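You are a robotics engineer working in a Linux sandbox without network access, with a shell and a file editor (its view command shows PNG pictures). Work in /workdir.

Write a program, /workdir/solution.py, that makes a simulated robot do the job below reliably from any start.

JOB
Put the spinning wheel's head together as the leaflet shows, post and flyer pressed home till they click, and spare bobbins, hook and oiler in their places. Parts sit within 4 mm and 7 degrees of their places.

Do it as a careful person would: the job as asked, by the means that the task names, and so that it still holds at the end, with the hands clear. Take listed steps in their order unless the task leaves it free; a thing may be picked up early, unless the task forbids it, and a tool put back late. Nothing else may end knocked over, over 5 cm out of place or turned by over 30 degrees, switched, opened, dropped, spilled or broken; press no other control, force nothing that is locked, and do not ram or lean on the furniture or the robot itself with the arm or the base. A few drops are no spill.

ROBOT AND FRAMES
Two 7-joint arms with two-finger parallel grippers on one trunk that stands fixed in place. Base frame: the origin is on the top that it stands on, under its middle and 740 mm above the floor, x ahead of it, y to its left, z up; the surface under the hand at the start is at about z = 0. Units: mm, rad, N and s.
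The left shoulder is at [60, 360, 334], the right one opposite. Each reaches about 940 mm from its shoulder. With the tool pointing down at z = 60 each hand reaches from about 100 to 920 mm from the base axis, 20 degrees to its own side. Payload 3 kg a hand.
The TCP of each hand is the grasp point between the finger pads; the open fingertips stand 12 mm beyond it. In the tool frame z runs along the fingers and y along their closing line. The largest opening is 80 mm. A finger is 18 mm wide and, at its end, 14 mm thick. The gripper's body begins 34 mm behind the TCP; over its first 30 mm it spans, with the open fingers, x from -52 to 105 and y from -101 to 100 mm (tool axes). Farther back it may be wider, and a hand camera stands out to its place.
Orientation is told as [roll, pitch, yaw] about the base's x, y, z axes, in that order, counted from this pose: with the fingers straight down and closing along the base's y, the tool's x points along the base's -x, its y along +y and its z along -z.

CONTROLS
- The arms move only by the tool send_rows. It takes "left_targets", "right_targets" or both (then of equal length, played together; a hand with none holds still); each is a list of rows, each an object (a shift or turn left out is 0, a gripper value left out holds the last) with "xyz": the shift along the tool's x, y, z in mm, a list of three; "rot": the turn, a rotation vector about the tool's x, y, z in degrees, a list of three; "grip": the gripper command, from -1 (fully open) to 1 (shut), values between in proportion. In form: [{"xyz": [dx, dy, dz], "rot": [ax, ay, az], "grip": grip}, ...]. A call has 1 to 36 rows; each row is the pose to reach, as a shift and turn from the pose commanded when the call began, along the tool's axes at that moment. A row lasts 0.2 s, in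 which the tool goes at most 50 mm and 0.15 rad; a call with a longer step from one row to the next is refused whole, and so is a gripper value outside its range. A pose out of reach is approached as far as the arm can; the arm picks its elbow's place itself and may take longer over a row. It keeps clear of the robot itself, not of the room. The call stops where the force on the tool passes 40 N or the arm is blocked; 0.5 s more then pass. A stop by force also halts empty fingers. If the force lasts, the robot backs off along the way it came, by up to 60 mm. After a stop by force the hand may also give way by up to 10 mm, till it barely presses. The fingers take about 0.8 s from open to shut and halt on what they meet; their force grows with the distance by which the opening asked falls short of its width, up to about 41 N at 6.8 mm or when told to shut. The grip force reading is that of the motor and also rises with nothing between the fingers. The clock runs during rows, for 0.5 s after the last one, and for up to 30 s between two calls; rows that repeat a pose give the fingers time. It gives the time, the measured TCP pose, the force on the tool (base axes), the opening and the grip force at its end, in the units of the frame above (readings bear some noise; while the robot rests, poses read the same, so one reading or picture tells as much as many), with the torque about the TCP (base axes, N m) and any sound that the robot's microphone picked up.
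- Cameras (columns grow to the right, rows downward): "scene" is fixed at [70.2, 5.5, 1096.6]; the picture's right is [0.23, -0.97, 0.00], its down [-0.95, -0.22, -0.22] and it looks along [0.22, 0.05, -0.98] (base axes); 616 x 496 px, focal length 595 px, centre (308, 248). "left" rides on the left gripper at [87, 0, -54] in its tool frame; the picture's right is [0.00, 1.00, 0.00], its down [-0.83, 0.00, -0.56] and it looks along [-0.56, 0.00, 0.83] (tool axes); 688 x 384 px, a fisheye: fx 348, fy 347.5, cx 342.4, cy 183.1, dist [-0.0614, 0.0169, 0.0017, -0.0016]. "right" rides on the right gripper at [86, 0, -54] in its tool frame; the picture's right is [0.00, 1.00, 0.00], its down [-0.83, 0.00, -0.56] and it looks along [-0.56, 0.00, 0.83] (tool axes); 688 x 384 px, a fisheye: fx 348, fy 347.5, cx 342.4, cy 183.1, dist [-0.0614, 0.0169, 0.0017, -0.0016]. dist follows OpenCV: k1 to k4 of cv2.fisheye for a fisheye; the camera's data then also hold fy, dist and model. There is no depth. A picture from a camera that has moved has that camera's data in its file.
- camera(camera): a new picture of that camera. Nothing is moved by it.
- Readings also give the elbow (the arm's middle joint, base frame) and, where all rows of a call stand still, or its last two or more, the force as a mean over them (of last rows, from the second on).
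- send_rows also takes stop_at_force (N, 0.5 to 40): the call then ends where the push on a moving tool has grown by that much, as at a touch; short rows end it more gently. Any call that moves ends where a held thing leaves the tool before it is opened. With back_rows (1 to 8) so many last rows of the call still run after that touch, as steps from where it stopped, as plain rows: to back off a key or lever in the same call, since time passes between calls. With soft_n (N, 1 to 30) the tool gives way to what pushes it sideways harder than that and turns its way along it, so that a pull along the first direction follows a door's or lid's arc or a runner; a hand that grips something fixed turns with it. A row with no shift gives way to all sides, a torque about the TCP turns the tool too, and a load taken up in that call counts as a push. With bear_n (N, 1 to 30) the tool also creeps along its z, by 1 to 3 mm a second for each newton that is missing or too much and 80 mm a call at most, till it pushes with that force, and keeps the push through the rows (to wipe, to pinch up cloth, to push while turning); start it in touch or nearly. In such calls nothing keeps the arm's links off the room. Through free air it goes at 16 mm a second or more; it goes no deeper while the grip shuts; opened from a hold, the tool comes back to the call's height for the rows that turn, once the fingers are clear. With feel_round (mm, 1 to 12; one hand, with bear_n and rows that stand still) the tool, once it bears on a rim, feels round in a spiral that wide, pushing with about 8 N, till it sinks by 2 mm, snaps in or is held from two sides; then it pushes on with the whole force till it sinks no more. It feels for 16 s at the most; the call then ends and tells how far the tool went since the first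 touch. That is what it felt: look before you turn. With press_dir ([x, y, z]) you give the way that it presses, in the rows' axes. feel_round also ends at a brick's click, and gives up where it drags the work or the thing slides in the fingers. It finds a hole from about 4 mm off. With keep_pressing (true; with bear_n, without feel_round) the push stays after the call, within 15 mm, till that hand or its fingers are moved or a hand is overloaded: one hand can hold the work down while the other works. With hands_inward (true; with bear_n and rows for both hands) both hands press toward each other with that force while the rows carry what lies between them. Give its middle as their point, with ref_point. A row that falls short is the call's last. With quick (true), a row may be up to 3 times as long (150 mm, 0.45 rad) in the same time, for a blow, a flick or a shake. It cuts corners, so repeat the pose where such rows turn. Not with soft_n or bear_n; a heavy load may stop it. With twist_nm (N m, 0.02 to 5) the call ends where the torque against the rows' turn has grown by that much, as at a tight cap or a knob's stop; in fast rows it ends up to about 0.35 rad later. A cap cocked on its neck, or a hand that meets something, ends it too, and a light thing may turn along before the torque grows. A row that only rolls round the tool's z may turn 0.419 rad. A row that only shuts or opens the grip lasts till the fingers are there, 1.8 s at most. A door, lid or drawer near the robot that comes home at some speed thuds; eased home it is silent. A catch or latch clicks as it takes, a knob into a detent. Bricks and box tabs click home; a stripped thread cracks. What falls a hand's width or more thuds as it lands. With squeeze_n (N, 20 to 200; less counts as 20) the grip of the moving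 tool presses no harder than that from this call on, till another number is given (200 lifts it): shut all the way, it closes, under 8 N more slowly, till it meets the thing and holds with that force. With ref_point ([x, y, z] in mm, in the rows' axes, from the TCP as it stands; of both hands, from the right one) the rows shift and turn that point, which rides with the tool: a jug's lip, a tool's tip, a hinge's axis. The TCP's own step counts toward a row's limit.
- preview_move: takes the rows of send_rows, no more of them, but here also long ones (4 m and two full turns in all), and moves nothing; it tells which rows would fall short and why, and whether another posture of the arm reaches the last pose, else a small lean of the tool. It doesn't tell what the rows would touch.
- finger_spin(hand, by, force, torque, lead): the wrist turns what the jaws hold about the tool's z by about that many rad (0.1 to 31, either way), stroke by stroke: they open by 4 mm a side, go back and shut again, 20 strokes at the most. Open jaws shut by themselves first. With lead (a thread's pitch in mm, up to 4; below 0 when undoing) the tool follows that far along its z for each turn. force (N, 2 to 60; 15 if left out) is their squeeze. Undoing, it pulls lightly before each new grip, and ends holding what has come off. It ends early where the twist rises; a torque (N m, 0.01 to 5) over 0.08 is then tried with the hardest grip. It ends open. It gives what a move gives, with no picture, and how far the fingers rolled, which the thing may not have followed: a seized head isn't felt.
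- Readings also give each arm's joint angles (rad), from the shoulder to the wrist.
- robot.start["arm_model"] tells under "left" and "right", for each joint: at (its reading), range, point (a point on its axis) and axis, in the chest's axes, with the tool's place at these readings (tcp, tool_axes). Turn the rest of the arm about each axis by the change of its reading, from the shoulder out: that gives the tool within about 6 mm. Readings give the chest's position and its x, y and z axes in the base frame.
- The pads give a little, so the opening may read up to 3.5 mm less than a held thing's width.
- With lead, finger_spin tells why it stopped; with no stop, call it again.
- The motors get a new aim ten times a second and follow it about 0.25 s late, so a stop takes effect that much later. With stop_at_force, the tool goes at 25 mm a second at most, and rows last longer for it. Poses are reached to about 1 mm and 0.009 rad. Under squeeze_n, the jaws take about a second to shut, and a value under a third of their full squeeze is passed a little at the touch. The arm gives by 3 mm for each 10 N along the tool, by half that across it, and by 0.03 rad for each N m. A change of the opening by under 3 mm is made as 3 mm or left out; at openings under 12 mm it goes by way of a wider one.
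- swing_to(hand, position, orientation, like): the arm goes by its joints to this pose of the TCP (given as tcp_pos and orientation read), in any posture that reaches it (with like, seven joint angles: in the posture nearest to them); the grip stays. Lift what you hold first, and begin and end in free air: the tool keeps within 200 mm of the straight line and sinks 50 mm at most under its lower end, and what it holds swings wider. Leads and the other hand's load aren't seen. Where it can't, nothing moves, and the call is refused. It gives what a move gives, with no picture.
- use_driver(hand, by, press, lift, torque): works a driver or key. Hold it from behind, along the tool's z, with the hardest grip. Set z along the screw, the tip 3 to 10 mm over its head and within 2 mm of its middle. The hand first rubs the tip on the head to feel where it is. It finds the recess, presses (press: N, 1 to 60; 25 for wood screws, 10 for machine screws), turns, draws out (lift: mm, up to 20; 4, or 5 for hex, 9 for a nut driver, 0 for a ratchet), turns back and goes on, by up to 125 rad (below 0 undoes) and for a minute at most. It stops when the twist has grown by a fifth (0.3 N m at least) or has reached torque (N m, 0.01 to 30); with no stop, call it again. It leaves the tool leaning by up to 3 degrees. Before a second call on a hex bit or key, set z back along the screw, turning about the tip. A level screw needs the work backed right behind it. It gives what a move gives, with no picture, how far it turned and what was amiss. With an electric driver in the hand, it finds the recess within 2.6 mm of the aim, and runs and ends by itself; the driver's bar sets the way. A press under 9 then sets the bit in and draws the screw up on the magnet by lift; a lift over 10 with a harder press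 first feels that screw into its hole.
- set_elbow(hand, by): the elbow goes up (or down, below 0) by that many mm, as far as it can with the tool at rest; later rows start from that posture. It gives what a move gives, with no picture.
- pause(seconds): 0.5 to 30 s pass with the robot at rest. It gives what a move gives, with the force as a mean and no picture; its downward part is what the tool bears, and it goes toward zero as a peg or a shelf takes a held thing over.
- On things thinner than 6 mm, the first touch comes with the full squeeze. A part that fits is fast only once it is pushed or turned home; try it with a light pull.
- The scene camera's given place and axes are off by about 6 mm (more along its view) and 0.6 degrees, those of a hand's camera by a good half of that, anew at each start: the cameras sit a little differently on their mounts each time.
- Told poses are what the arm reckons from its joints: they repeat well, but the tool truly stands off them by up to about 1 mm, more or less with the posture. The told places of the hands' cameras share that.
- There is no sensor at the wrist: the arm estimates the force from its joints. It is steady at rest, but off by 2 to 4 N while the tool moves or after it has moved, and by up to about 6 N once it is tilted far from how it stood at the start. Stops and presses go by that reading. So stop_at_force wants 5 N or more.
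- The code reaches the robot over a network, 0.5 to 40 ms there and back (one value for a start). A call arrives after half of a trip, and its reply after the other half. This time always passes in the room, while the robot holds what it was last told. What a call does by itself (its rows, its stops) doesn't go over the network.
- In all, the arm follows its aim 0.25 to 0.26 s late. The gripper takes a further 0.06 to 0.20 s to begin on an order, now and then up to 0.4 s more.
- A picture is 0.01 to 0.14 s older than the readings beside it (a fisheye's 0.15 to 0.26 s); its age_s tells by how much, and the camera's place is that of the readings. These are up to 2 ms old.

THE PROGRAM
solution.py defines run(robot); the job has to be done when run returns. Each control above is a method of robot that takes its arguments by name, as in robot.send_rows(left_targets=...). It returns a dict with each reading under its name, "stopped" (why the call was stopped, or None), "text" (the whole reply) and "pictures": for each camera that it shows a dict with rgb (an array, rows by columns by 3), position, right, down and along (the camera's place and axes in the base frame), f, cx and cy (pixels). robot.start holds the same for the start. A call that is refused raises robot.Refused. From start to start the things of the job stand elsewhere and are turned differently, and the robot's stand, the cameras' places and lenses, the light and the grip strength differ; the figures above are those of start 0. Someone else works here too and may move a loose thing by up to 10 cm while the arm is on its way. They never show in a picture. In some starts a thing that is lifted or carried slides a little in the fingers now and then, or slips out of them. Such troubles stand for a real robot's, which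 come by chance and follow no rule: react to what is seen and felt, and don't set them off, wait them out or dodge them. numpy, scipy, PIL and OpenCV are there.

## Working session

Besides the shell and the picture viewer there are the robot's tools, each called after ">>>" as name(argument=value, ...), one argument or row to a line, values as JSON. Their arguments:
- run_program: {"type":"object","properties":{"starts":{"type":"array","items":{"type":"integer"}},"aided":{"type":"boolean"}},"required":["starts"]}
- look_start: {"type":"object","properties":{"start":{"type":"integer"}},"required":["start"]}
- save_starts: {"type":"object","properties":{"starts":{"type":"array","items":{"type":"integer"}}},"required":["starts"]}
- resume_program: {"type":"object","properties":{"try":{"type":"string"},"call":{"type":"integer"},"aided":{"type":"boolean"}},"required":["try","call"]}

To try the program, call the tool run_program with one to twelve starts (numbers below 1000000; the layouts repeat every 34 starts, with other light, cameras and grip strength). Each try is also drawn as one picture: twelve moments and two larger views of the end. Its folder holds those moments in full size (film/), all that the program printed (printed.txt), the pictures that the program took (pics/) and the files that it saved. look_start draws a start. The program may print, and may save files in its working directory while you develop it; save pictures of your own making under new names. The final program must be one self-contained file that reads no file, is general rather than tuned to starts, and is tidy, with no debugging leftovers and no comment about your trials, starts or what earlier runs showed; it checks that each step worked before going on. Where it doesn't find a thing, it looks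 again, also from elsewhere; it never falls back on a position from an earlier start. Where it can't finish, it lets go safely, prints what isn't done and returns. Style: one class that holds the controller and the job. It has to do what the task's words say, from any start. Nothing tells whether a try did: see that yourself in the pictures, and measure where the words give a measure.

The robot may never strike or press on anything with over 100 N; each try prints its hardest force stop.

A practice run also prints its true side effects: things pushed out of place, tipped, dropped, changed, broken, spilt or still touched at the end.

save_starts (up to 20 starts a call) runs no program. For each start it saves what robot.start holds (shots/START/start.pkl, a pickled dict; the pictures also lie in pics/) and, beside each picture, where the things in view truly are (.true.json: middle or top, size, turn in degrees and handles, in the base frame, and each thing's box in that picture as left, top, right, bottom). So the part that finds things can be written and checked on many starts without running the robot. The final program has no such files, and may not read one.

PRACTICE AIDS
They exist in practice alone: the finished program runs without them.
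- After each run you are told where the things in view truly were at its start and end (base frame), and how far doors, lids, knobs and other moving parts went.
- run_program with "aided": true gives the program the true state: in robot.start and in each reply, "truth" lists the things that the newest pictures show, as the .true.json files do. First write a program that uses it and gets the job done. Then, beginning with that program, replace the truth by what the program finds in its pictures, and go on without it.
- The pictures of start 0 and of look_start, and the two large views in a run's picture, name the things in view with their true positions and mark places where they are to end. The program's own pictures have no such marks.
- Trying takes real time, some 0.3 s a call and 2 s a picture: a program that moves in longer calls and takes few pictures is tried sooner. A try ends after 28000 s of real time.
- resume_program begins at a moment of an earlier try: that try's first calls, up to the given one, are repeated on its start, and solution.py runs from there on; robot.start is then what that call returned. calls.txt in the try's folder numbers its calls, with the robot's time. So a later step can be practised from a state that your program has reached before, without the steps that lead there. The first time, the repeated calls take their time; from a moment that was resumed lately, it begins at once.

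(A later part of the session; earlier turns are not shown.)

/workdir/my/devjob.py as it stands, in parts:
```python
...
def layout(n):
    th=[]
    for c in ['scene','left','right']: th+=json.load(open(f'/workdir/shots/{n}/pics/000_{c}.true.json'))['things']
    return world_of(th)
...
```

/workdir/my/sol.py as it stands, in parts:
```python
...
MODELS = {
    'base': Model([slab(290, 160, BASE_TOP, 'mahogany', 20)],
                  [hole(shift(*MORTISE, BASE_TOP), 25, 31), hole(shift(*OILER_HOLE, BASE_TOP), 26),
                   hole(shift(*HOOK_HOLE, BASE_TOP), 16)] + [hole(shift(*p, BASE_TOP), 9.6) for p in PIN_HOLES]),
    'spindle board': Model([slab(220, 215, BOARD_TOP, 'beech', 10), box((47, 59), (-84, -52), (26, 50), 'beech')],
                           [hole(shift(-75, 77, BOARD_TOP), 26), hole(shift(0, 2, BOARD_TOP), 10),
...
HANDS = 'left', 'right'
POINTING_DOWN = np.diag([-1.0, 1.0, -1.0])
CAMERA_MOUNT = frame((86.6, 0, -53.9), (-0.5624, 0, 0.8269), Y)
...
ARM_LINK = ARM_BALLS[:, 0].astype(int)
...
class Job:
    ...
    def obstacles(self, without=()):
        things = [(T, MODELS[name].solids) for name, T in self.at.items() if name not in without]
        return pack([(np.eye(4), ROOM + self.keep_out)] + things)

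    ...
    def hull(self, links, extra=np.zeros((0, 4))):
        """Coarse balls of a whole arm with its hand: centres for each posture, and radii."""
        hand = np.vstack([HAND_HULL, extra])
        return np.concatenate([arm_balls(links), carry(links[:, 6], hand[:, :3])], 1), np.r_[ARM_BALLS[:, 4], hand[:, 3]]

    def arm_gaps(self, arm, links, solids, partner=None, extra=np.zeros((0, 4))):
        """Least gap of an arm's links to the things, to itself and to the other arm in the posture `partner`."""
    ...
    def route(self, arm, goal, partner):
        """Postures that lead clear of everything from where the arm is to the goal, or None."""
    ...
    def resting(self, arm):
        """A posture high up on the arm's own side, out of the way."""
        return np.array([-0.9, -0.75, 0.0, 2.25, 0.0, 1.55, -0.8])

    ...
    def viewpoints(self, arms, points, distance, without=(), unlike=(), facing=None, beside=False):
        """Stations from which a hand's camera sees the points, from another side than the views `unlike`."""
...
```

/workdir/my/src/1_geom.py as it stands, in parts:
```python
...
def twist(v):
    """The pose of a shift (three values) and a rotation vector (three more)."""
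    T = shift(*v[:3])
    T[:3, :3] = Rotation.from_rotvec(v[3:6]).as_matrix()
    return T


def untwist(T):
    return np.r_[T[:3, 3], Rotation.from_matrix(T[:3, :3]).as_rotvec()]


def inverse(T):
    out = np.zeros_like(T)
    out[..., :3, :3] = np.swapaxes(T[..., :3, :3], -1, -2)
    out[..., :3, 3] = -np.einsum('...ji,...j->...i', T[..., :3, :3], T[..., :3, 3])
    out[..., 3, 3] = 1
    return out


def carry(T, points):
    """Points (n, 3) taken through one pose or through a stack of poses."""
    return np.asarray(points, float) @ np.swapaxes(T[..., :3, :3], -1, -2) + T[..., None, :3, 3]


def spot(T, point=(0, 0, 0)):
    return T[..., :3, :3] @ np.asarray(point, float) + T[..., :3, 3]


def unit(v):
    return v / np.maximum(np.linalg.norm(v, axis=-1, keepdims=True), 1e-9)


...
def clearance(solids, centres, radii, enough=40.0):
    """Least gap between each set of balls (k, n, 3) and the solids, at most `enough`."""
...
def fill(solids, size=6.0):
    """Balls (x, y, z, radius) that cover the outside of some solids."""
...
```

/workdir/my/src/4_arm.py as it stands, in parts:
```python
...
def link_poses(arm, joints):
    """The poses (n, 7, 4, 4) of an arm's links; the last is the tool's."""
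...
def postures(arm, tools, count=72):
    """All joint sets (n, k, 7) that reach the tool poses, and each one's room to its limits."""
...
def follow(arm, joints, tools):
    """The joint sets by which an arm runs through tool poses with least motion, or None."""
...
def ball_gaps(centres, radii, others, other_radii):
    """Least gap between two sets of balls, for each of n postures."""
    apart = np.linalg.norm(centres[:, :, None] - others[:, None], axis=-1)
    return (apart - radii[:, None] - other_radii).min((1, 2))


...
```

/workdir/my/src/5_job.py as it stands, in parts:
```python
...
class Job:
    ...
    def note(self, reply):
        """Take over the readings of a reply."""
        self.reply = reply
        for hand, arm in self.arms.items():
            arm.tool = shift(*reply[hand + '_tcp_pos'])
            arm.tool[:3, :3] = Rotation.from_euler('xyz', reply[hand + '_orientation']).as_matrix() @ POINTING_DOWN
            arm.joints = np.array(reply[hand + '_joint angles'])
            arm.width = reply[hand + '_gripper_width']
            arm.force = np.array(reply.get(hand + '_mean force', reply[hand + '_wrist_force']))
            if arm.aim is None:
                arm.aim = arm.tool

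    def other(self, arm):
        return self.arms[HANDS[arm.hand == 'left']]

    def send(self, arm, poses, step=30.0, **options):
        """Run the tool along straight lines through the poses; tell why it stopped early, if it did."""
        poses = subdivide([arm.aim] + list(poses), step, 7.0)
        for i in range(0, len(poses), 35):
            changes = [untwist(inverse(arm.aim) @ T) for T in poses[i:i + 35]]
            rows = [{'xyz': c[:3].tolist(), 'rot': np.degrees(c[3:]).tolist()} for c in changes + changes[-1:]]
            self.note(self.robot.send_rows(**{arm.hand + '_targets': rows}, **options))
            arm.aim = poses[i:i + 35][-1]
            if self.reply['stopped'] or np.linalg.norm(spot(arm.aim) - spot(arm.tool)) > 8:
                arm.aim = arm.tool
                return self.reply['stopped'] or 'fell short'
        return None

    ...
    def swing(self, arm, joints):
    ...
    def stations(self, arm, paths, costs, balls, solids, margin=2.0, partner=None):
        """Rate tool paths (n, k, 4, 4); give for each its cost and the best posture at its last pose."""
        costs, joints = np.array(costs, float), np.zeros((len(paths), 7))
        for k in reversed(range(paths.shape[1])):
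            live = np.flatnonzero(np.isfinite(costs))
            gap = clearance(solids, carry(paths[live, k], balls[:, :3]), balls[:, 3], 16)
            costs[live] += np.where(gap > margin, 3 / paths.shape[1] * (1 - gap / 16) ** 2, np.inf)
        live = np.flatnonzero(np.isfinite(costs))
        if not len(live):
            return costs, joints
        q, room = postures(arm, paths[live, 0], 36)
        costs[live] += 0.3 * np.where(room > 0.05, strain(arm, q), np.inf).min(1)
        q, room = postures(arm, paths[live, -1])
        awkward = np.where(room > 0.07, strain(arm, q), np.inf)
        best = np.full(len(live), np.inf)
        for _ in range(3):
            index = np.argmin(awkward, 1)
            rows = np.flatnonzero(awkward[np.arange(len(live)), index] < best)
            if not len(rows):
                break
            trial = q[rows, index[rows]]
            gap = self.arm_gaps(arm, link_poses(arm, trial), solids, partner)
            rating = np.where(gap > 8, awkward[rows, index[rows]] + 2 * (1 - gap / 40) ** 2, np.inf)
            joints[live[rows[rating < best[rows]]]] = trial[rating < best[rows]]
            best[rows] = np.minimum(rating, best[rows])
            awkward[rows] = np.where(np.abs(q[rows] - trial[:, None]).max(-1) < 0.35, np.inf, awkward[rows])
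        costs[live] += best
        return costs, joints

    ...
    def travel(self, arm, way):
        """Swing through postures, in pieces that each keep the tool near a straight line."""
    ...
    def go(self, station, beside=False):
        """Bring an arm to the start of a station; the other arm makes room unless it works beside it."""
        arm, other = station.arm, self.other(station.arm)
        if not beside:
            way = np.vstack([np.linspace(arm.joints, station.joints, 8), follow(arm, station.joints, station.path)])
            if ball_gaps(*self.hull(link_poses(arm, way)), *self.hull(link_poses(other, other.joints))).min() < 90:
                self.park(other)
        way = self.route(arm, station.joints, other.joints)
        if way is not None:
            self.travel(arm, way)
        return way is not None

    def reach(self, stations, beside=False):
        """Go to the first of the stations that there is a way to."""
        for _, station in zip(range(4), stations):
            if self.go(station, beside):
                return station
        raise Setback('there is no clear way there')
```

```bash
cd /workdir/my; cat src/6_see.py devjob.py vt.py; cat ../solution.py; cat build.sh
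```

```text
    # ------------------------------------------------------------ seeing

    def snap(self, camera):
        """Take a picture, and keep with it how the hands stood."""
        view = read_picture(self.robot.camera(camera=camera)['pictures'][camera])
        view.camera = camera
        if camera in HANDS:
            self.arms[camera].tool = view.told @ inverse(CAMERA_MOUNT)
        view.tools = {hand: arm.tool for hand, arm in self.arms.items()}
        view.holds = {hand: (arm.width, arm.load, arm.grip) for hand, arm in self.arms.items()}
        view.links = {hand: link_poses(arm, arm.joints) for hand, arm in self.arms.items()}
        return view

    def blockers(self, view, without=()):
        """The solids that may hide something in a view."""
        placed = [(np.eye(4), ROOM[2:])] + [(T, MODELS[name].solids) for name, T in self.at.items() if name not in without]
        for hand, (width, load, grip) in view.holds.items():
            if 'fingers' not in without:
                placed.append((view.tools[hand], HAND_BODY + finger_solids(width + 1)))
            if load and load not in without:
                placed.append((view.tools[hand] @ grip, MODELS[load].solids))
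            if hand != view.camera:
                placed += [(shift(*c), [rod(-r, r, r, 'robot')]) for c, r in zip(arm_balls(view.links[hand])[0], ARM_BALLS[:, 4])]
        return pack(placed)

    def viewpoints(self, arms, points, distance, without=(), unlike=(), facing=None, beside=False):
        """Stations from which a hand's camera sees the points, from another side than the views `unlike`."""
        middle = points.mean(0)
        sides = [Z] + [spot(turn(Z, a + e) @ turn(Y, e), Z) for e in (20, 38, 56) for a in range(0, 360, 30)]
        eyes = np.array([frame(middle + d * side, -side, X + 0.01 * Y) @ turn(Z, roll) @ turn(X, -3)
                         for d in (distance, 1.3 * distance) for side in sides for roll in range(0, 360, 45)])
        tools = eyes @ inverse(CAMERA_MOUNT)
        lean = angle(tools[:, :3, 2], -Z)
        eyes, tools, lean = eyes[lean < 62], tools[lean < 62], lean[lean < 62]
        sight = spot(eyes) - middle
        costs = (lean / 60) ** 2 + 3 * (np.linalg.norm(sight, axis=1) / distance - 1)
        costs += 1.5 * (angle(sight, Z if facing is None else facing) / 60) ** 2
        for view in unlike:
            costs += 3 * np.maximum(1 - angle(sight, spot(view.told) - middle) / 45, 0)
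            costs += 1.5 * np.maximum(1 - angle(tools[:, :3, 0], view.tools['left' if view.camera == 'scene' else view.camera][:3, 0]) / 100, 0)
        seen = carry(inverse(eyes), points)
        across, down = (np.degrees(np.arctan2(seen[..., i], seen[..., 2])) for i in (0, 1))
        costs += 8 * np.mean((np.abs(across) > 48) | (down < -26) | (down > 15), 1)
        covers = self.obstacles(without)
        places, index = np.unique(spot(eyes).round(), axis=0, return_inverse=True)
        costs += 8 * np.array([hidden(covers, eye, points, 6).mean() for eye in places])[index.ravel()]
        return self.choose(arms, tools[:, None], costs, lambda arm: self.tool_balls(arm.width, arm.load, arm.grip),
                           self.obstacles(), 25, beside)

    def eye(self, view):
        return view.told @ self.mount[view.camera]

    def traced(self, view, eye, model, T, blockers, spacing=1.5):
        """The visible outline of a model at a pose: points in the camera's axes, pixels, normals, runs, weights."""
        to_camera = inverse(eye) @ T
        origin = spot(inverse(to_camera))
        middle = np.mean([s.pose[:3, 3] for s in model.solids], 0)
        line = outline(model, origin, spacing * np.linalg.norm(origin - middle) / view.focal[0])
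        seen = carry(to_camera, line.points)
        pixels, normals = drawn(view, seen, line.outward @ to_camera[:3, :3].T, line.along @ to_camera[:3, :3].T)
        keep = in_picture(view, pixels) & (seen[:, 2] > 10)
        keep[keep] = ~hidden(pack([(np.eye(4), model.solids)]), origin, line.points[keep], 2.5)
        keep[keep] = ~hidden(blockers, eye[:3, 3], carry(T, line.points[keep]), 2.5)
        return SimpleNamespace(points=line.points[keep], seen=seen[keep], pixels=pixels[keep], normals=normals[keep],
                               outward=line.outward[keep], along=line.along[keep], run=line.run[keep], weight=line.weight[keep])

    def fit(self, items, views, reaches=(5, 3, 2, 1.5), calibrate=False):
        """Move the items until their outlines lie on the edges in the views."""
        cameras = sorted({view.camera for view in views}) if calibrate else []
        sigma = [item.sigma for item in items] + [MOUNT_SIGMA] * len(cameras) + [TOOL_SIGMA * (len(views) > 1)] * len(views)
        sigma = np.maximum(np.concatenate(sigma), 1e-6)
        state = np.zeros(len(sigma))
        state[6 * len(items):6 * (len(items) + len(cameras))] = np.ravel([untwist(self.mount[c]) for c in cameras])
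        starts = [item.pose for item in items]
        for reach in reaches:
            rows, misses, weights, owners = [], [], [], []
            self.dbg = []
            for v, view in enumerate(views):
                wobble = 6 * (len(items) + len(cameras) + v)
                for i, item in enumerate(items):
                    if item.only is not None and view is not item.only:
                        continue
                    rides = item.hand == view.camera
                    eye = self.eye(view) @ (np.eye(4) if rides else twist(state[wobble:wobble + 6]))
                    holder = view.tools[item.hand] if item.hand else np.eye(4)
                    line = self.traced(view, eye, item.model, holder @ item.pose, self.blockers(view, [item.name]))
                    if len(line.run) < 8:
                        continue
                    miss, clear = nearest_edges(view, line.pixels, line.normals, line.run, reach)
                    slope = np.stack([np.sum((project(view, line.seen + 0.1 * a) - line.pixels) * line.normals, 1)
                                      for a in (X, Y, Z)], 1) / 0.1
                    J = np.zeros((len(miss), len(state)))
                    to_axes = inverse(holder @ item.axes) @ eye
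                    push = slope @ to_axes[:3, :3].T
                    J[:, 6 * i:6 * i + 6] = np.c_[push, np.cross(carry(to_axes, line.seen), push)]
                    by_camera = -np.c_[slope, np.cross(line.seen, slope)]
                    if not rides:
                        J[:, wobble:wobble + 6] = by_camera
                    if calibrate:
                        k = 6 * (len(items) + cameras.index(view.camera))
                        J[:, k:k + 6] = by_camera
                    rows.append(J)
                    misses.append(miss)
                    weights.append(np.c_[line.weight, clear])
                    owners.append(np.full(len(miss), i))
                    self.dbg.append((v, i, line, miss, clear, slope))
            if not rows:
                for item in items:
                    item.support, item.count, item.spread = 0.0, 0, item.sigma
                return
            J, miss, weight, owner = (np.concatenate(a) for a in (rows, misses, weights, owners))
            change = np.zeros(len(state))
            for scale in (0.8 * reach, 0.5 * reach, 0.35 * reach, 0.3 * reach):
                w = 0.25 * weight.prod(1) / (1 + ((miss - J @ change) / scale) ** 2) ** 2
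                normal = (J.T * w) @ J + np.diag(sigma ** -2)
                change = np.linalg.solve(normal, (J.T * w) @ miss - state / sigma ** 2)
            state += change
            for i, item in enumerate(items):
                item.pose = item.axes @ twist(state[6 * i:6 * i + 6]) @ inverse(item.axes) @ starts[i]
            for c, camera in enumerate(cameras):
                self.mount[camera] = twist(state[6 * (len(items) + c):][:6])
        spread = np.sqrt(np.diag(np.linalg.inv(normal)))
        on_edge = weight.prod(1) * (np.abs(miss - J @ change) < 1.0)
        for i, item in enumerate(items):
            item.count = weight[owner == i, 0].sum()
            item.support = on_edge[owner == i].sum() / max(item.count, 1)
            item.spread = spread[6 * i:6 * i + 6]
        self.dbg_state = state
        self.dbg_spread = spread
"""dev subclass: truth-based world, logging"""
import sys; sys.path.insert(0,'/workdir/my')
from sol import *
import sol, pickle, time, json
np.set_printoptions(precision=2,suppress=True,linewidth=200)
ON_SB={'spindle':shift(1,-68,47)@ALONG_X@shift(z=-62),'hook':shift(-75,2,6),'inner pin':shift(0,77,65),'outer pin':shift(75,77,65)}
ON_BB={'washer':shift(-85,-67,25)@ALONG_X,'empty bobbin':shift(13,-66,46)@ALONG_X,'red bobbin':shift(70,9,62.5),'green bobbin':shift(71,83,62.5),'flyer':shift(-37,27,38)@ALONG_X@shift(z=19)}
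def world_of(things):
    th={t['name']:t for t in things}; W={}
    def P(t,z=0): return shift(t['centre'][0],t['centre'][1],z)@turn(Z,t['yaw'])
    if 'spinning head base' in th: W['base']=P(th['spinning head base'])
    if 'spinning head leaflet' in th: W['leaflet']=P(th['spinning head leaflet'])
    if 'spindle parts board' in th: W['spindle board']=P(th['spindle parts board'])
    elif 'blue threading hook' in th: W['spindle board']=P(th['blue threading hook'])@shift(75,-2)
    if 'bobbin board' in th: W['bobbin board']=P(th['bobbin board'])
    elif 'red wool bobbin' in th: W['bobbin board']=P(th['red wool bobbin'])@shift(-70,-9)
    for b,on in (('spindle board',ON_SB),('bobbin board',ON_BB)):
        if b in W: W.update({n:W[b]@T for n,T in on.items()})
    if 'bearing post' in th:
        t=th['bearing post']; W['post']=P(t,18)@turn(Z,180)@ALONG_X@shift(z=-54) if t['tilt'] else P(t,22)
    if 'tension knob' in th:
        t=th['tension knob']; W['knob']=P(t,11)@ALONG_X@shift(z=-2) if t['tilt'] else P(t,18)
    if 'yellow oiler' in th: W['oiler']=P(th['yellow oiler'])
    return W
def layout(n):
    th=[]
    for c in ['scene','left','right']: th+=json.load(open(f'/workdir/shots/{n}/pics/000_{c}.true.json'))['things']
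    return world_of(th)
class Timed:
    def __init__(s,r): s.r=r; s.t={}; s.start=r.start; s.Refused=r.Refused
    def __getattr__(s,n):
        def f(**k):
            t=time.time()
            try: return getattr(s.r,n)(**k)
            finally: a=s.t.setdefault(n,[0,0]); a[0]+=1; a[1]+=time.time()-t
        return f
class Dev(Job):
    def __init__(s,robot):
        s.views=[]; s.t0=time.time(); s.tag=''
        super().__init__(Timed(robot))
    def snap(s,camera):
        v=super().snap(camera); v.tag=s.tag; v.at=dict(s.at); v.clock=s.reply['clock']; v.mount=dict(s.mount); s.views.append(v); return v
    def save(s):
        print('real',round(time.time()-s.t0),'cpu',round(time.process_time()),{k:(v[0],round(v[1])) for k,v in s.robot.t.items()})
        pickle.dump([{k:x for k,x in vars(v).items() if k not in('image','maps')} for v in s.views],open('views.pkl','wb'))
"""offline vision test helpers"""
import sys; sys.path.insert(0,'/workdir/my')
from sol import *
import sol, pickle, time
from lib import tile, rmat
np.set_printoptions(precision=3,suppress=True,linewidth=200)
def view_of(l):
    v=read_picture(l['pic']); v.camera=l['hand']; st=l['st']; v.tools={}
    for h in HANDS:
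        T=shift(*st[h+'_tcp_pos']); T[:3,:3]=rmat(st[h+'_orientation']); v.tools[h]=T
    if v.camera in HANDS: v.tools[v.camera]=v.told@inverse(CAMERA_MOUNT)
    v.widths={h:st[h+'_gripper_width'] for h in HANDS}; v.rgb=l['pic']['rgb']
    return v
def item(name,T,sigma=(5,5,0,0,0,.05),hand=None,only=None,model=None,axes=None):
    return SimpleNamespace(name=name,model=model or MODELS[name],pose=T,hand=hand,only=only,sigma=np.array(sigma,float),axes=shift(*T[:3,3]) if axes is None else axes)
def overlay(job,views,idx,scale=2,crop=None,pad=15,only=None):
    ims=[]
    for v in idx:
        im=cv2.resize(np.clip(views[v].rgb*1.25,0,255).astype(np.uint8),None,fx=scale,fy=scale,interpolation=cv2.INTER_CUBIC); allp=[]
        for vv,i,line,miss,clear,slope in job.dbg:
            if vv!=v or (only is not None and i not in only): continue
            allp.append(line.pixels)
            for p,m,c in list(zip(line.pixels,miss,clear))[::2]:
                q=((p+.5)*scale).astype(int)
                im[q[1]-(scale>2):q[1]+1,q[0]-(scale>2):q[0]+1]=(0,255,0) if abs(m)<1 and c>.3 else (0,200,255)
        if crop and allp:
            p=np.vstack(allp); a=np.maximum(p.min(0)-pad,0)*scale; b=(p.max(0)+pad)*scale
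            im=im[int(a[1]):int(b[1]),int(a[0]):int(b[0])]
        ims.append(im[::-1,::-1] if views[v].lens is not None else im)
    return ims
def chains(job,i):
    acc={}
    for vv,ii,line,miss,clear,slope in job.dbg:
        if ii!=i: continue
        mm=miss/np.linalg.norm(slope,axis=1)
        for r in np.unique(line.run):
            k=(line.run==r)&(clear>.4)&(line.weight>.9)
            if k.sum()>5: acc.setdefault(tuple(np.round(line.points[line.run==r][:,2].mean(keepdims=True)).astype(int))+(int(r),),[]).append(np.median(mm[k]))
    print({(int(k[0]),k[1]):'%.2f(%d)'%(np.median(v),len(v)) for k,v in sorted(acc.items())})
import sys; sys.path.insert(0,'/workdir/my')
from devjob import *
def run(robot):
    j=Dev(robot); j.at=layout(0)
    def pts(n): return carry(j.at[n],fill(MODELS[n].solids,30)[:,:3])
    try:
        for name,hands,d,k in [('base',['left'],300,3),('base',['right'],300,3),('spindle',HANDS,150,4),('knob',HANDS,120,4),('hook',HANDS,140,3),('oiler',HANDS,130,3),('inner pin',HANDS,140,2),('post',HANDS,170,3),
                               ('washer',HANDS,125,4),('flyer',HANDS,160,3),('empty bobbin',HANDS,140,3),('red bobbin',HANDS,160,3)]:
            vs=[]; j.tag=name
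            for i in range(k):
                t=time.time()
                st=j.reach(j.viewpoints([j.arms[h] for h in hands],pts(name),d,[name],vs,facing=None if i==0 or name=='base' else unit(np.array([np.cos(2.1*i),np.sin(2.1*i),.5]))))
                vs.append(j.snap(st.arm.hand))
                print(len(j.views)-1,name,st.arm.hand,round(st.cost,1),spot(st.arm.tool),np.abs(st.arm.joints-st.joints).max().round(3),untwist(inverse(st.path[0])@st.arm.tool)[:3],round(time.time()-t,1))
        for h in HANDS:
            j.tag='fingers'
            for w in (60,40,20,0,80):
                j.jaws(j.arms[h],w); j.snap(h)
    finally: j.save()
#!/bin/bash
cd /workdir/my; python3 - <<'P'
import glob
open('sol.py','w').write('\n\n'.join(open(f).read().rstrip('\n')+'\n' for f in sorted(glob.glob('src/*.py'))))
P
```

View /workdir/start0/pics/000_scene.png

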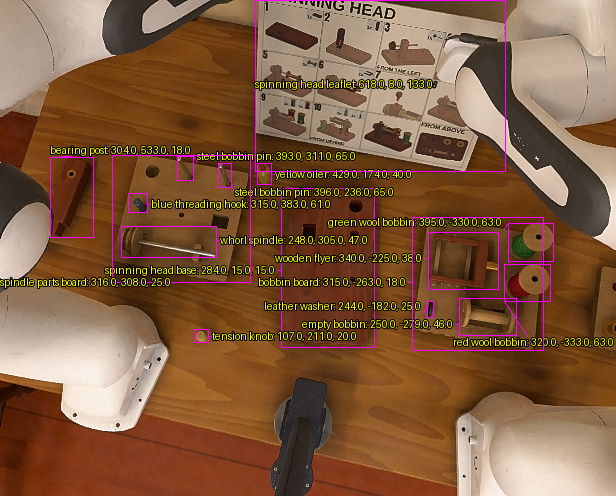

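```bash
cd /workdir/my; cat > t1.py <<'E'
from devjob import *
import pickle
class Fake:
    Refused=Exception
    def __init__(s,n): s.start=pickle.load(open(f'/workdir/shots/{n}/start.pkl','rb'))
j=Job(Fake(0)); j.at=layout(0)
arm=j.arms['left']
links=link_poses(arm,[arm.joints,j.resting(arm)])
print(links[:,6], arm.tool)
centres,radii=j.hull(links)
link=np.r_[ARM_LINK,np.full(len(radii)-len(ARM_LINK),7)]
solids=j.obstacles()
moving, upper, lower = (link > 1) & (link < 7), link < 3, link > 4
print(clearance(solids, centres[:, moving], radii[moving]), ball_gaps(centres[:, upper], radii[upper], centres[:, lower], radii[lower]))
print(j.arm_gaps(arm,links,solids), j.arm_gaps(arm,links,solids,j.arms['right'].joints))
def pts(n): return carry(j.at[n],fill(MODELS[n].solids,30)[:,:3])
t=time.time()
g=j.viewpoints([arm],pts('base'),300,['base'])
for k,st in zip(range(3),g):
    print(st.cost,st.joints,spot(st.path[0]),time.time()-t)
    print(j.route(arm,st.joints,j.arms['right'].joints),time.time()-t)
E
python3 t1.py; cat ../runs/007_start0/printed.txt
```

```text
[[[ -1.     0.     0.   603.  ]
  [  0.     1.     0.   269.31]
  [ -0.     0.    -1.   331.76]
  [  0.     0.     0.     1.  ]]

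 [[ -0.99  -0.1    0.06 264.34]
  [ -0.1    0.99   0.07 617.51]
  [ -0.06   0.07  -1.   532.82]
  [  0.     0.     0.     1.  ]]] [[ -1.    0.    0.  602.8]
 [  0.    1.    0.  270.1]
 [  0.    0.   -1.  331.1]
 [  0.    0.    0.    1. ]]
[40. 40.] [285.75 278.77]
[40. 40.] [40. 40.]
real 0 cpu 1 {}
Traceback (most recent call last):
  File "solution.py", line 12, in run
    st=j.reach(j.viewpoints([j.arms[h] for h in hands],pts(name),d,[name],vs,facing=None if i==0 or name=='base' else unit(np.array([np.cos(2.1*i),np.sin(2.1*i),.5]))))
  File "/workdir/my/sol.py", line 814, in reach
    raise Setback('there is no clear way there')
sol.Setback: there is no clear way there
```

```bash
cd /workdir/my; cat > t1.py <<'E'
from devjob import *
import pickle
class Fake:
    Refused=Exception
    def __init__(s,n): s.start=pickle.load(open(f'/workdir/shots/{n}/start.pkl','rb'))
j=Job(Fake(0)); j.at=layout(0)
arm=j.arms['left']
print(arm.low,arm.high,arm.shoulder)
q,room=postures(arm,arm.tool[None])
print((room>0).sum(), q[0][room[0]>0][::5])
links=link_poses(arm,q[0][room[0]>0]); print(np.abs(links[:,6]-arm.tool).max())
def pts(n): return carry(j.at[n],fill(MODELS[n].solids,30)[:,:3])
orig=j.stations
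def st(*a):
    c,q=orig(*a); print('fin',np.isfinite(c).sum(),len(c)); return c,q
j.stations=st
o2=j.lead_in
def li(*a):
    r=o2(*a); print('lead',r); return r
j.lead_in=li
g=j.viewpoints([arm],pts('base'),300,['base'])
print(next(g))
E
python3 t1.py 2>&1 | head -40
```

```text
[-2.86 -1.73 -2.86  0.1  -2.86 -0.58 -3.65] [2.86 1.73 2.86 3.04 2.86 3.12 2.08] [ 60. 360. 334.]
42 [[ 1.44  1.28 -1.87  1.96  1.19  1.73 -0.59]
 [ 1.63  0.46 -1.62  2.04  0.51  1.18 -0.2 ]
 [-1.15  0.04  1.33  2.06 -0.04  1.07  0.19]
 [-1.29  0.56  1.64  2.03 -0.6   1.22  0.59]
 [-1.    1.56  2.01  1.94 -1.39  1.98  0.98]
 [-1.53 -0.58  1.5   2.02  0.62  1.24 -0.28]
 [-1.58 -0.06  1.73  2.06  0.07  1.07  0.12]
 [ 1.83 -0.44 -1.53  2.04 -0.48  1.17  0.51]
 [ 2.01 -1.22 -1.29  1.96 -1.14  1.68  0.9 ]]
4.547473508864641e-13
fin 0 444
Traceback (most recent call last):
  File "/workdir/my/t1.py", line 22, in <module>
    print(next(g))
          ~~~~^^^
StopIteration
```

```bash
cd /workdir/my; python3 - <<'E'
import re
p='src/5_job.py'; s=open(p).read()
s=s.replace("balls[:, 3], 16)\n            costs[live] += np.where(gap > margin, 3 / paths.shape[1] * (1 - gap / 16) ** 2, np.inf)","balls[:, 3], margin + 14)\n            costs[live] += np.where(gap > margin, 3 / paths.shape[1] * (1 - (gap - margin) / 14) ** 2, np.inf)")
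open(p,'w').write(s)
E
./build.sh
cat > fake.py <<'E'
"""kinematic fake robot for offline planning tests"""
from devjob import *
import pickle
class Fake:
    class Refused(Exception): pass
    def __init__(s,n):
        s.start=pickle.load(open(f'/workdir/shots/{n}/start.pkl','rb')); s.r=dict(s.start); s.job=None; s.log=[]
    def put(s,hand,q):
        arm=s.job.arms[hand]; T=link_poses(arm,q)[0,6]
        s.r=dict(s.r); s.r[hand+'_tcp_pos']=spot(T); s.r[hand+'_orientation']=Rotation.from_matrix(T[:3,:3]@POINTING_DOWN).as_euler('xyz'); s.r[hand+'_joint angles']=np.array(q); s.r['stopped']=None
    def swing_to(s,hand,position,orientation,like):
        s.put(hand,like); s.log.append(('swing',hand)); return s.r
    def send_rows(s,**k):
        s.log.append(('rows',))
        for hand in HANDS:
            rows=k.get(hand+'_targets')
            if rows:
                arm=s.job.arms[hand]; T0=link_poses(arm,arm.joints)[0,6]
                way=follow(arm,arm.joints,[T0@twist(np.r_[r.get('xyz',[0,0,0]),np.radians(r.get('rot',[0,0,0]))]) for r in rows])
                s.put(hand,way[-1])
                if 'grip' in rows[-1]: s.r[hand+'_gripper_width']=40*(1-rows[-1]['grip'])
        return s.r
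E
cat > t1.py <<'E'
from fake import *
import sys
f=Fake(int(sys.argv[1])); j=Job(f); f.job=j; j.at=layout(int(sys.argv[1]))
def pts(n): return carry(j.at[n],fill(MODELS[n].solids,30)[:,:3])
for name,hands,d,k in [('base',['left'],300,3),('base',['right'],300,3),('spindle',HANDS,150,4),('knob',HANDS,120,4),('hook',HANDS,140,3),('oiler',HANDS,130,3),('inner pin',HANDS,140,2),('post',HANDS,170,3),
                               ('washer',HANDS,125,4),('flyer',HANDS,160,3),('empty bobbin',HANDS,140,3),('red bobbin',HANDS,160,3)]:
    vs=[]
    for i in range(k):
        t=time.time(); n=len(f.log)
        st=j.reach(j.viewpoints([j.arms[h] for h in hands],pts(name),d,[name],vs,facing=None if i==0 or name=='base' else unit(np.array([np.cos(2.1*i),np.sin(2.1*i),.5]))))
        vs.append(SimpleNamespace(told=st.arm.tool@CAMERA_MOUNT,camera=st.arm.hand,tools={h:a.tool for h,a in j.arms.items()}))
        print(name,st.arm.hand,round(st.cost,1),spot(st.arm.tool),st.arm.joints,len(f.log)-n,round(time.time()-t,1))
E
python3 t1.py 0
```

```text
base left 0.5 [296.85  41.98 226.95] [ 0.55 -0.21  0.41  2.55  0.01  0.98 -0.65] 3 0.4
base left 0.9 [332.77 -65.43 207.27] [ 0.65  0.13  0.38  2.24 -0.19  0.94 -2.69] 1 0.3
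base left 1.7 [222.92 -73.49 200.08] [ 0.78  0.2   0.48  2.16 -0.19  1.25  1.39] 1 0.3
base right 0.7 [306.98  -1.49 227.17] [ 0.57 -0.17  0.45  2.53 -0.16  0.82 -1.27] 4 0.4
base right 0.9 [261.02  31.49 227.17] [ 0.69 -0.19  0.37  2.59  0.4   0.72  1.49] 1 0.3
base right 2.1 [357.18  71.32 208.1 ] [ 0.55  0.16  0.41  2.2  -0.03  0.9  -2.84] 1 0.3
spindle right 0.7 [272.69 298.82 117.23] [ 0.85  0.74  0.43  1.65 -0.05  0.77  1.19] 1 0.3
spindle right 2.2 [248.4  306.54 121.9 ] [ 0.99  0.77  0.36  1.51 -0.21  1.   -2.43] 1 0.3
spindle right 1.7 [244.32 284.11 118.2 ] [ 1.01  0.58  0.25  2.04 -0.27  0.12 -0.08] 2 0.3
spindle right 2.4 [243.82 285.55 118.62] [ 0.88  0.62  0.41  1.94 -0.17  0.38 -1.82] 1 0.3
knob right 1.5 [121.74 183.58  87.39] [ 0.73  0.5   0.64  2.38 -0.16  0.13 -3.2 ] 3 0.3
knob right 4.0 [137.7  191.68  84.99] [0.61 0.57 0.74 2.31 0.08 0.25 1.11] 1 0.2
knob right 2.3 [130.35 190.15  87.31] [ 0.54  0.6   0.8   2.36 -0.    0.12 -0.63] 1 0.2
knob right 3.7 [121.12 185.87  88.32] [ 0.7   0.51  0.68  2.37 -0.03  0.16 -2.49] 1 0.2
hook right 1.1 [300.58 357.34 131.89] [ 1.02  0.78  0.27  1.54 -0.29  0.59 -2.47] 2 0.7
hook right 2.3 [322.05 376.36 138.11] [ 1.09  0.91  0.22  1.23 -0.31  0.9   1.39] 1 0.5
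hook right 1.4 [312.29 368.33 137.08] [ 0.98  0.79  0.29  1.6  -0.22  0.36 -0.21] 1 0.5
oiler right 0.4 [459.28 177.78  98.99] [ 0.67  0.78  0.29  1.54 -0.1   1.03  0.96] 2 0.3
oiler left 2.6 [447.37 181.13 135.32] [ 0.18  0.08  0.21  2.53  0.19  0.7  -1.45] 5 0.4
oiler right 1.1 [426.49 167.58 106.87] [ 0.49  0.58  0.45  2.12  0.01  0.12 -0.71] 5 0.4
inner pin left 1.6 [425.24 343.62 114.02] [-0.1   0.12  0.01  2.54  0.42  0.95  0.37] 1 0.4
inner pin left 2.8 [430.96 366.23 141.7 ] [-0.18  0.14 -0.02  2.44  0.44  1.18 -1.51] 5 0.5
post left 0.5 [334.62 566.05  97.02] [-0.4   0.18 -0.26  2.53  0.13  0.99  0.02] 2 0.5
post left 0.7 [304.2  582.09  95.26] [-0.55  0.12 -0.31  2.63  0.46  0.91 -1.97] 1 0.5
post right 2.8 [294.56 451.43 128.9 ] [ 1.01  1.09  0.43  1.11 -0.45  0.6  -0.07] 4 1.0
washer left 1.1 [ 220.77 -159.64   72.72] [ 1.03  0.44  0.19  2.31 -0.61  0.26 -2.11] 6 0.5
washer left 1.5 [ 246.99 -167.9   108.92] [ 0.78  0.4   0.41  2.3  -0.2   0.33  0.63] 2 0.3
washer left 2.7 [ 208.53 -167.07  101.14] [ 1.05  0.38  0.27  2.27 -1.17  0.51 -2.62] 1 0.3
washer left 1.9 [ 275.46 -170.25  103.1 ] [ 0.54  0.54  0.57  2.09  0.24  0.67 -1.77] 2 0.3
flyer left 0.5 [ 325.96 -203.45  118.61] [ 0.86  0.49  0.27  2.07 -0.42  0.44 -2.44] 2 0.5
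flyer left 0.6 [ 343.96 -205.23  119.95] [ 0.74  0.52  0.35  2.02 -0.15  0.48  0.45] 1 0.5
flyer left 1.5 [ 334.4  -221.    120.78] [ 1.64  0.65 -0.54  1.83  0.28  0.79  1.67] 2 0.5
empty bobbin left 0.8 [ 246.43 -252.52  107.6 ] [ 0.93  0.56  0.33  2.02 -0.39  0.41 -3.19] 2 0.4
empty bobbin left 1.3 [ 261.65 -276.63  112.19] [ 0.92  0.62  0.35  1.88 -0.24  0.52  0.68] 6 0.3
empty bobbin left 4.4 [ 225.57 -256.36  104.41] [ 1.15  0.56  0.21  1.97 -0.99  0.59 -2.8 ] 6 0.4
red bobbin left 1.0 [ 320.81 -297.    137.26] [ 0.84  0.64  0.35  1.9  -0.16  0.22 -1.89] 1 0.5
red bobbin left 0.9 [ 301.88 -338.14  141.2 ] [ 1.16  0.79  0.19  1.41 -0.56  0.95  0.26] 1 0.5
red bobbin left 1.2 [ 311.36 -334.43  143.87] [ 0.89  0.9   0.55  1.31 -0.71  1.13 -3.22] 1 0.5
```

>>> run_program(
  starts=[0],
  aided=true,
)

```text
start 0: the program crashed; ended at 45 s after 20 calls; force stops 0; side effects: none; picture: runs/008_start0/film.png
truly, at the start (base frame, mm): spinning head base middle [284.0, 15.0, 15.0], turned -171.0 degrees; whorl spindle middle [248.0, 305.0, 47.0], turned -10.0 degrees; leather washer middle [244.0, -182.0, 25.0], turned -177.0 degrees; empty bobbin middle [250.0, -279.0, 46.0], turned -177.0 degrees; tension knob middle [107.0, 211.0, 20.0], turned 160.0 degrees; blue threading hook middle [315.0, 383.0, 61.0], turned -88.0 degrees; yellow oiler middle [429.0, 174.0, 40.0], turned -45.0 degrees; steel bobbin pin middle [396.0, 236.0, 65.0], turned -88.0 degrees; red wool bobbin middle [320.0, -333.0, 63.0], turned -87.0 degrees; steel bobbin pin middle [393.0, 311.0, 65.0], turned -88.0 degrees; green wool bobbin middle [395.0, -330.0, 63.0], turned -87.0 degrees; bearing post middle [304.0, 533.0, 18.0], turned 176.0 degrees; wooden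 flyer middle [340.0, -225.0, 38.0], turned 90.0 degrees; spinning head leaflet middle [618.0, 8.0, 133.0], turned -89.0 degrees; bobbin board middle [315.0, -263.0, 18.0], turned -87.0 degrees; spindle parts board middle [316.0, 308.0, 25.0], turned -88.0 degrees
truly, at the end (base frame, mm): spinning head base middle [284.0, 15.0, 15.0], turned -171.0 degrees; whorl spindle middle [248.0, 305.0, 47.0], turned -10.0 degrees; leather washer middle [244.0, -182.0, 25.0], turned -177.0 degrees; empty bobbin middle [250.0, -279.0, 46.0], turned -177.0 degrees; tension knob middle [107.0, 211.0, 20.0], turned 160.0 degrees; blue threading hook middle [315.0, 383.0, 61.0], turned -88.0 degrees; yellow oiler middle [429.0, 174.0, 40.0], turned -45.0 degrees; steel bobbin pin middle [396.0, 236.0, 65.0], turned -88.0 degrees; red wool bobbin middle [320.0, -333.0, 63.0], turned -87.0 degrees; steel bobbin pin middle [393.0, 311.0, 65.0], turned -88.0 degrees; green wool bobbin middle [395.0, -330.0, 63.0], turned -87.0 degrees; bearing post middle [304.0, 533.0, 18.0], turned 176.0 degrees; wooden flyer middle [340.0, -225.0, 38.0], turned 90.0 degrees; spindle parts board middle [316.0, 308.0, 25.0], turned -88.0 degrees; spinning head leaflet middle [618.0, 8.0, 133.0], turned -89.0 degrees
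0 base left 0.5 [295.55  41.24 226.9 ] 0.042 [-0.77 -1.29 -0.03] 7.2
1 base left 0.9 [332.35 -66.37 207.56] 0.071 [ 0.25  0.94 -0.46] 4.8
2 base left 1.8 [222.41 -73.84 199.65] 0.033 [ 0.51 -0.49  0.26] 6.4
3 base right 0.7 [306.93  -0.26 227.19] 0.016 [-0.84 -0.87 -0.2 ] 8.8
4 base right 0.9 [260.96  32.39 227.36] 0.055 [ 0.68  0.63 -0.05] 4.9
5 base right 2.2 [357.53  72.12 208.34] 0.037 [ 0.73 -0.41 -0.32] 7.4
6 spindle right 0.7 [272.79 299.78 117.44] 0.014 [-0.08  0.98 -0.12] 6.4
real 47 cpu 4 {'swing_to': (13, 31), 'camera': (7, 13)}
Traceback (most recent call last):
  File "solution.py", line 12, in run
    st=j.reach(j.viewpoints([j.arms[h] for h in hands],pts(name),d,[name],vs,facing=None if i==0 or name=='base' else unit(np.array([np.cos(2.1*i),np.sin(2.1*i),.5]))))
  File "/workdir/my/sol.py", line 812, in reach
    if self.go(station, beside):
       ~~~~~~~^^^^^^^^^^^^^^^^^
  File "/workdir/my/sol.py", line 806, in go
    self.travel(arm, way)
    ~~~~~~~~~~~^^^^^^^^^^
  File "/workdir/my/sol.py", line 788, in travel
    self.swing(arm, joints)
    ~~~~~~~~~~^^^^^^^^^^^^^
  File "/workdir/my/sol.py", line 623, in swing
    self.note(self.robot.swing_to(
              ~~~~~~~~~~~~~~~~~~~^
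  File "/workdir/my/devjob.py", line 34, in f
    try: return getattr(s.r,n)(**k)
                ~~~~~~~~~~~~~~^^^^^
Refused: it found no way there; nothing moved
```

```bash
cd /workdir/my; python3 - <<'E'
p='src/5_job.py'; s=open(p).read()
s=s.replace("""        way = self.route(arm, station.joints, other.joints)
        if way is not None:
            self.travel(arm, way)
        return way is not None
""","""        way = self.route(arm, station.joints, other.joints)
        try:
            self.travel(arm, way or [])
        except self.robot.Refused:
            return False
        return way is not None
""")
open(p,'w').write(s)
p='devjob.py'; s=open(p).read()
s=s.replace("""    def save(s):""","""    def swing(s,arm,joints):
        try: super().swing(arm,joints)
        except s.robot.Refused as e:
            o=s.other(arm); way=np.linspace(arm.joints,joints,9)
            print('REFUSED',e,arm.hand,arm.joints.tolist(),np.round(joints,3).tolist(),o.joints.tolist(),ball_gaps(*s.hull(link_poses(arm,way)),*s.hull(link_poses(o,o.joints))),s.arm_gaps(arm,link_poses(arm,way),s.obstacles()))
            c=untwist(inverse(arm.aim)@link_poses(arm,joints)[0,6])
            print(s.robot.preview_move(**{arm.hand+'_targets':[{'xyz':c[:3].tolist(),'rot':np.degrees(c[3:]).tolist()}]})['text'])
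            raise
    def save(s):""")
open(p,'w').write(s)
E
./build.sh
```

```text
(no output)
```

>>> run_program(
  starts=[0],
  aided=true,
)

```text
start 0: the program crashed; ended at 45 s after 28 calls; force stops 0; side effects: none; picture: runs/009_start0/film.png
truly, at the start (base frame, mm): spinning head base middle [284.0, 15.0, 15.0], turned -171.0 degrees; whorl spindle middle [248.0, 305.0, 47.0], turned -10.0 degrees; leather washer middle [244.0, -182.0, 25.0], turned -177.0 degrees; empty bobbin middle [250.0, -279.0, 46.0], turned -177.0 degrees; tension knob middle [107.0, 211.0, 20.0], turned 160.0 degrees; blue threading hook middle [315.0, 383.0, 61.0], turned -88.0 degrees; yellow oiler middle [429.0, 174.0, 40.0], turned -45.0 degrees; steel bobbin pin middle [396.0, 236.0, 65.0], turned -88.0 degrees; red wool bobbin middle [320.0, -333.0, 63.0], turned -87.0 degrees; steel bobbin pin middle [393.0, 311.0, 65.0], turned -88.0 degrees; green wool bobbin middle [395.0, -330.0, 63.0], turned -87.0 degrees; bearing post middle [304.0, 533.0, 18.0], turned 176.0 degrees; wooden flyer middle [340.0, -225.0, 38.0], turned 90.0 degrees; spinning head leaflet middle [618.0, 8.0, 133.0], turned -89.0 degrees; bobbin board middle [315.0, -263.0, 18.0], turned -87.0 degrees; spindle parts board middle [316.0, 308.0, 25.0], turned -88.0 degrees
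truly, at the end (base frame, mm): spinning head base middle [284.0, 15.0, 15.0], turned -171.0 degrees; whorl spindle middle [248.0, 305.0, 47.0], turned -10.0 degrees; leather washer middle [244.0, -182.0, 25.0], turned -177.0 degrees; empty bobbin middle [250.0, -279.0, 46.0], turned -177.0 degrees; tension knob middle [107.0, 211.0, 20.0], turned 160.0 degrees; blue threading hook middle [315.0, 383.0, 61.0], turned -88.0 degrees; yellow oiler middle [429.0, 174.0, 40.0], turned -45.0 degrees; steel bobbin pin middle [396.0, 236.0, 65.0], turned -88.0 degrees; red wool bobbin middle [320.0, -333.0, 63.0], turned -87.0 degrees; steel bobbin pin middle [393.0, 311.0, 65.0], turned -88.0 degrees; green wool bobbin middle [395.0, -330.0, 63.0], turned -87.0 degrees; bearing post middle [304.0, 533.0, 18.0], turned 176.0 degrees; wooden flyer middle [340.0, -225.0, 38.0], turned 90.0 degrees; spindle parts board middle [316.0, 308.0, 25.0], turned -88.0 degrees
51, -0.21, 0.997, -2.425] [-0.915, -0.75, 0.009, 2.251, 0.007, 1.546, -0.806] [ 33.12  27.18  21.24  15.32   9.42   3.54  -2.32  -8.14 -13.92] [40. 40. 40. 40. 40. 40. 40. 40. 40.]
right hand would fall short: row 1 (row 1: the arm would meet the other arm; short by 18.0 mm and 1.798 rad; another posture of the arm reaches the last pose)
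REFUSED it found no way there; nothing moved right [0.845, 0.639, 0.431, 1.648, -0.003, 0.874, 1.173] [0.851, 0.901, 0.565, 1.273, -0.281, 1.202, -3.214] [-0.915, -0.75, 0.009, 2.251, 0.007, 1.546, -0.806] [33.65 39.45 34.37 29.96 26.26 23.27 21.03 19.55 18.84] [40. 40. 40. 40. 40. 40. 40. 40. 40.]
right hand would fall short: row 1 (row 1: the arm would meet the other arm; short by 22.0 mm and 1.047 rad; another posture of the arm reaches the last pose)
REFUSED it found no way there; nothing moved right [0.845, 0.639, 0.431, 1.648, -0.003, 0.874, 1.173] [1.001, 0.794, 0.35, 1.367, -0.194, 1.115, -2.459] [-0.915, -0.75, 0.009, 2.251, 0.007, 1.546, -0.806] [33.65 39.29 33.36 27.4  21.38 15.31  9.19  3.01 -3.23] [40. 40. 40. 40. 40. 40. 40. 40. 40.]
right hand would fall short: row 1 (row 1: the arm would meet the other arm; short by 23.0 mm and 1.763 rad; another posture of the arm reaches the last pose)
REFUSED it found no way there; nothing moved right [0.845, 0.639, 0.431, 1.648, -0.003, 0.874, 1.173] [1.194, 0.933, 0.295, 1.096, -0.441, 1.378, -2.402] [-0.915, -0.75, 0.009, 2.251, 0.007, 1.546, -0.806] [ 33.65  30.13  14.85  -0.67 -16.42 -32.37 -48.44 -64.42 -79.69] [40.   40.   40.   40.   40.   40.   38.32 24.65 12.3 ]
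right hand would fall short: row 1 (row 1: the arm would meet the other arm; short by 45.0 mm and 1.798 rad; no clear posture reaches the last pose from here; it does with the tool turned by [0.367, 0.367, -0.035] rad about the base axes)
real 53 cpu 4 {'swing_to': (17, 35), 'camera': (7, 13), 'preview_move': (4, 2)}
Traceback (most recent call last):
  File "solution.py", line 12, in run
    st=j.reach(j.viewpoints([j.arms[h] for h in hands],pts(name),d,[name],vs,facing=None if i==0 or name=='base' else unit(np.array([np.cos(2.1*i),np.sin(2.1*i),.5]))))
  File "/workdir/my/sol.py", line 816, in reach
    raise Setback('there is no clear way there')
sol.Setback: there is no clear way there
```

```bash
cd /workdir/my; cat > t2.py <<'E'
from fake import *
f=Fake(0); j=Job(f); f.job=j; j.at=layout(0)
for h in HANDS:
  arm=j.arms[h]; print(arm.low,arm.high)
  for q in ([0,-.5,-1.2,2.0,-.5,1.3,-.8],[0,-.5,-1.2,2.0,.5,1.3,-.8],[-.2,-.5,-1.0,2.1,.4,1.3,-.8]):
    L=link_poses(arm,q)[0]; print(spot(L[3]),spot(L[6]),L[6,:3,2],L[6,:3,0])
E
python3 t2.py
```

```text
[-2.86 -1.73 -2.86  0.1  -2.86 -0.58 -3.65] [2.86 1.73 2.86 3.04 2.86 3.12 2.08]
[-65.26 436.89 625.65] [143.72 883.8  416.78] [ 0.01  0.07 -1.  ] [-0.97 -0.24 -0.03]
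[-65.26 436.89 625.65] [281.69 822.68 492.15] [ 0.77 -0.27 -0.58] [-0.62 -0.57 -0.54]
[-63.93 405.71 632.69] [272.27 790.1  474.65] [ 0.67 -0.26 -0.7 ] [-0.71 -0.51 -0.49]
[-2.86 -1.73 -2.86  0.1  -2.86 -0.58 -3.65] [2.86 1.73 2.86 3.04 2.86 3.12 2.08]
[ -65.26 -436.89  625.65] [ 143.72 -883.8   416.78] [ 0.01 -0.07 -1.  ] [-0.97  0.24 -0.03]
[ -65.26 -436.89  625.65] [ 281.69 -822.68  492.15] [ 0.77  0.27 -0.58] [-0.62  0.57 -0.54]
[ -63.93 -405.71  632.69] [ 272.27 -790.1   474.65] [ 0.67  0.26 -0.7 ] [-0.71  0.51 -0.49]
```

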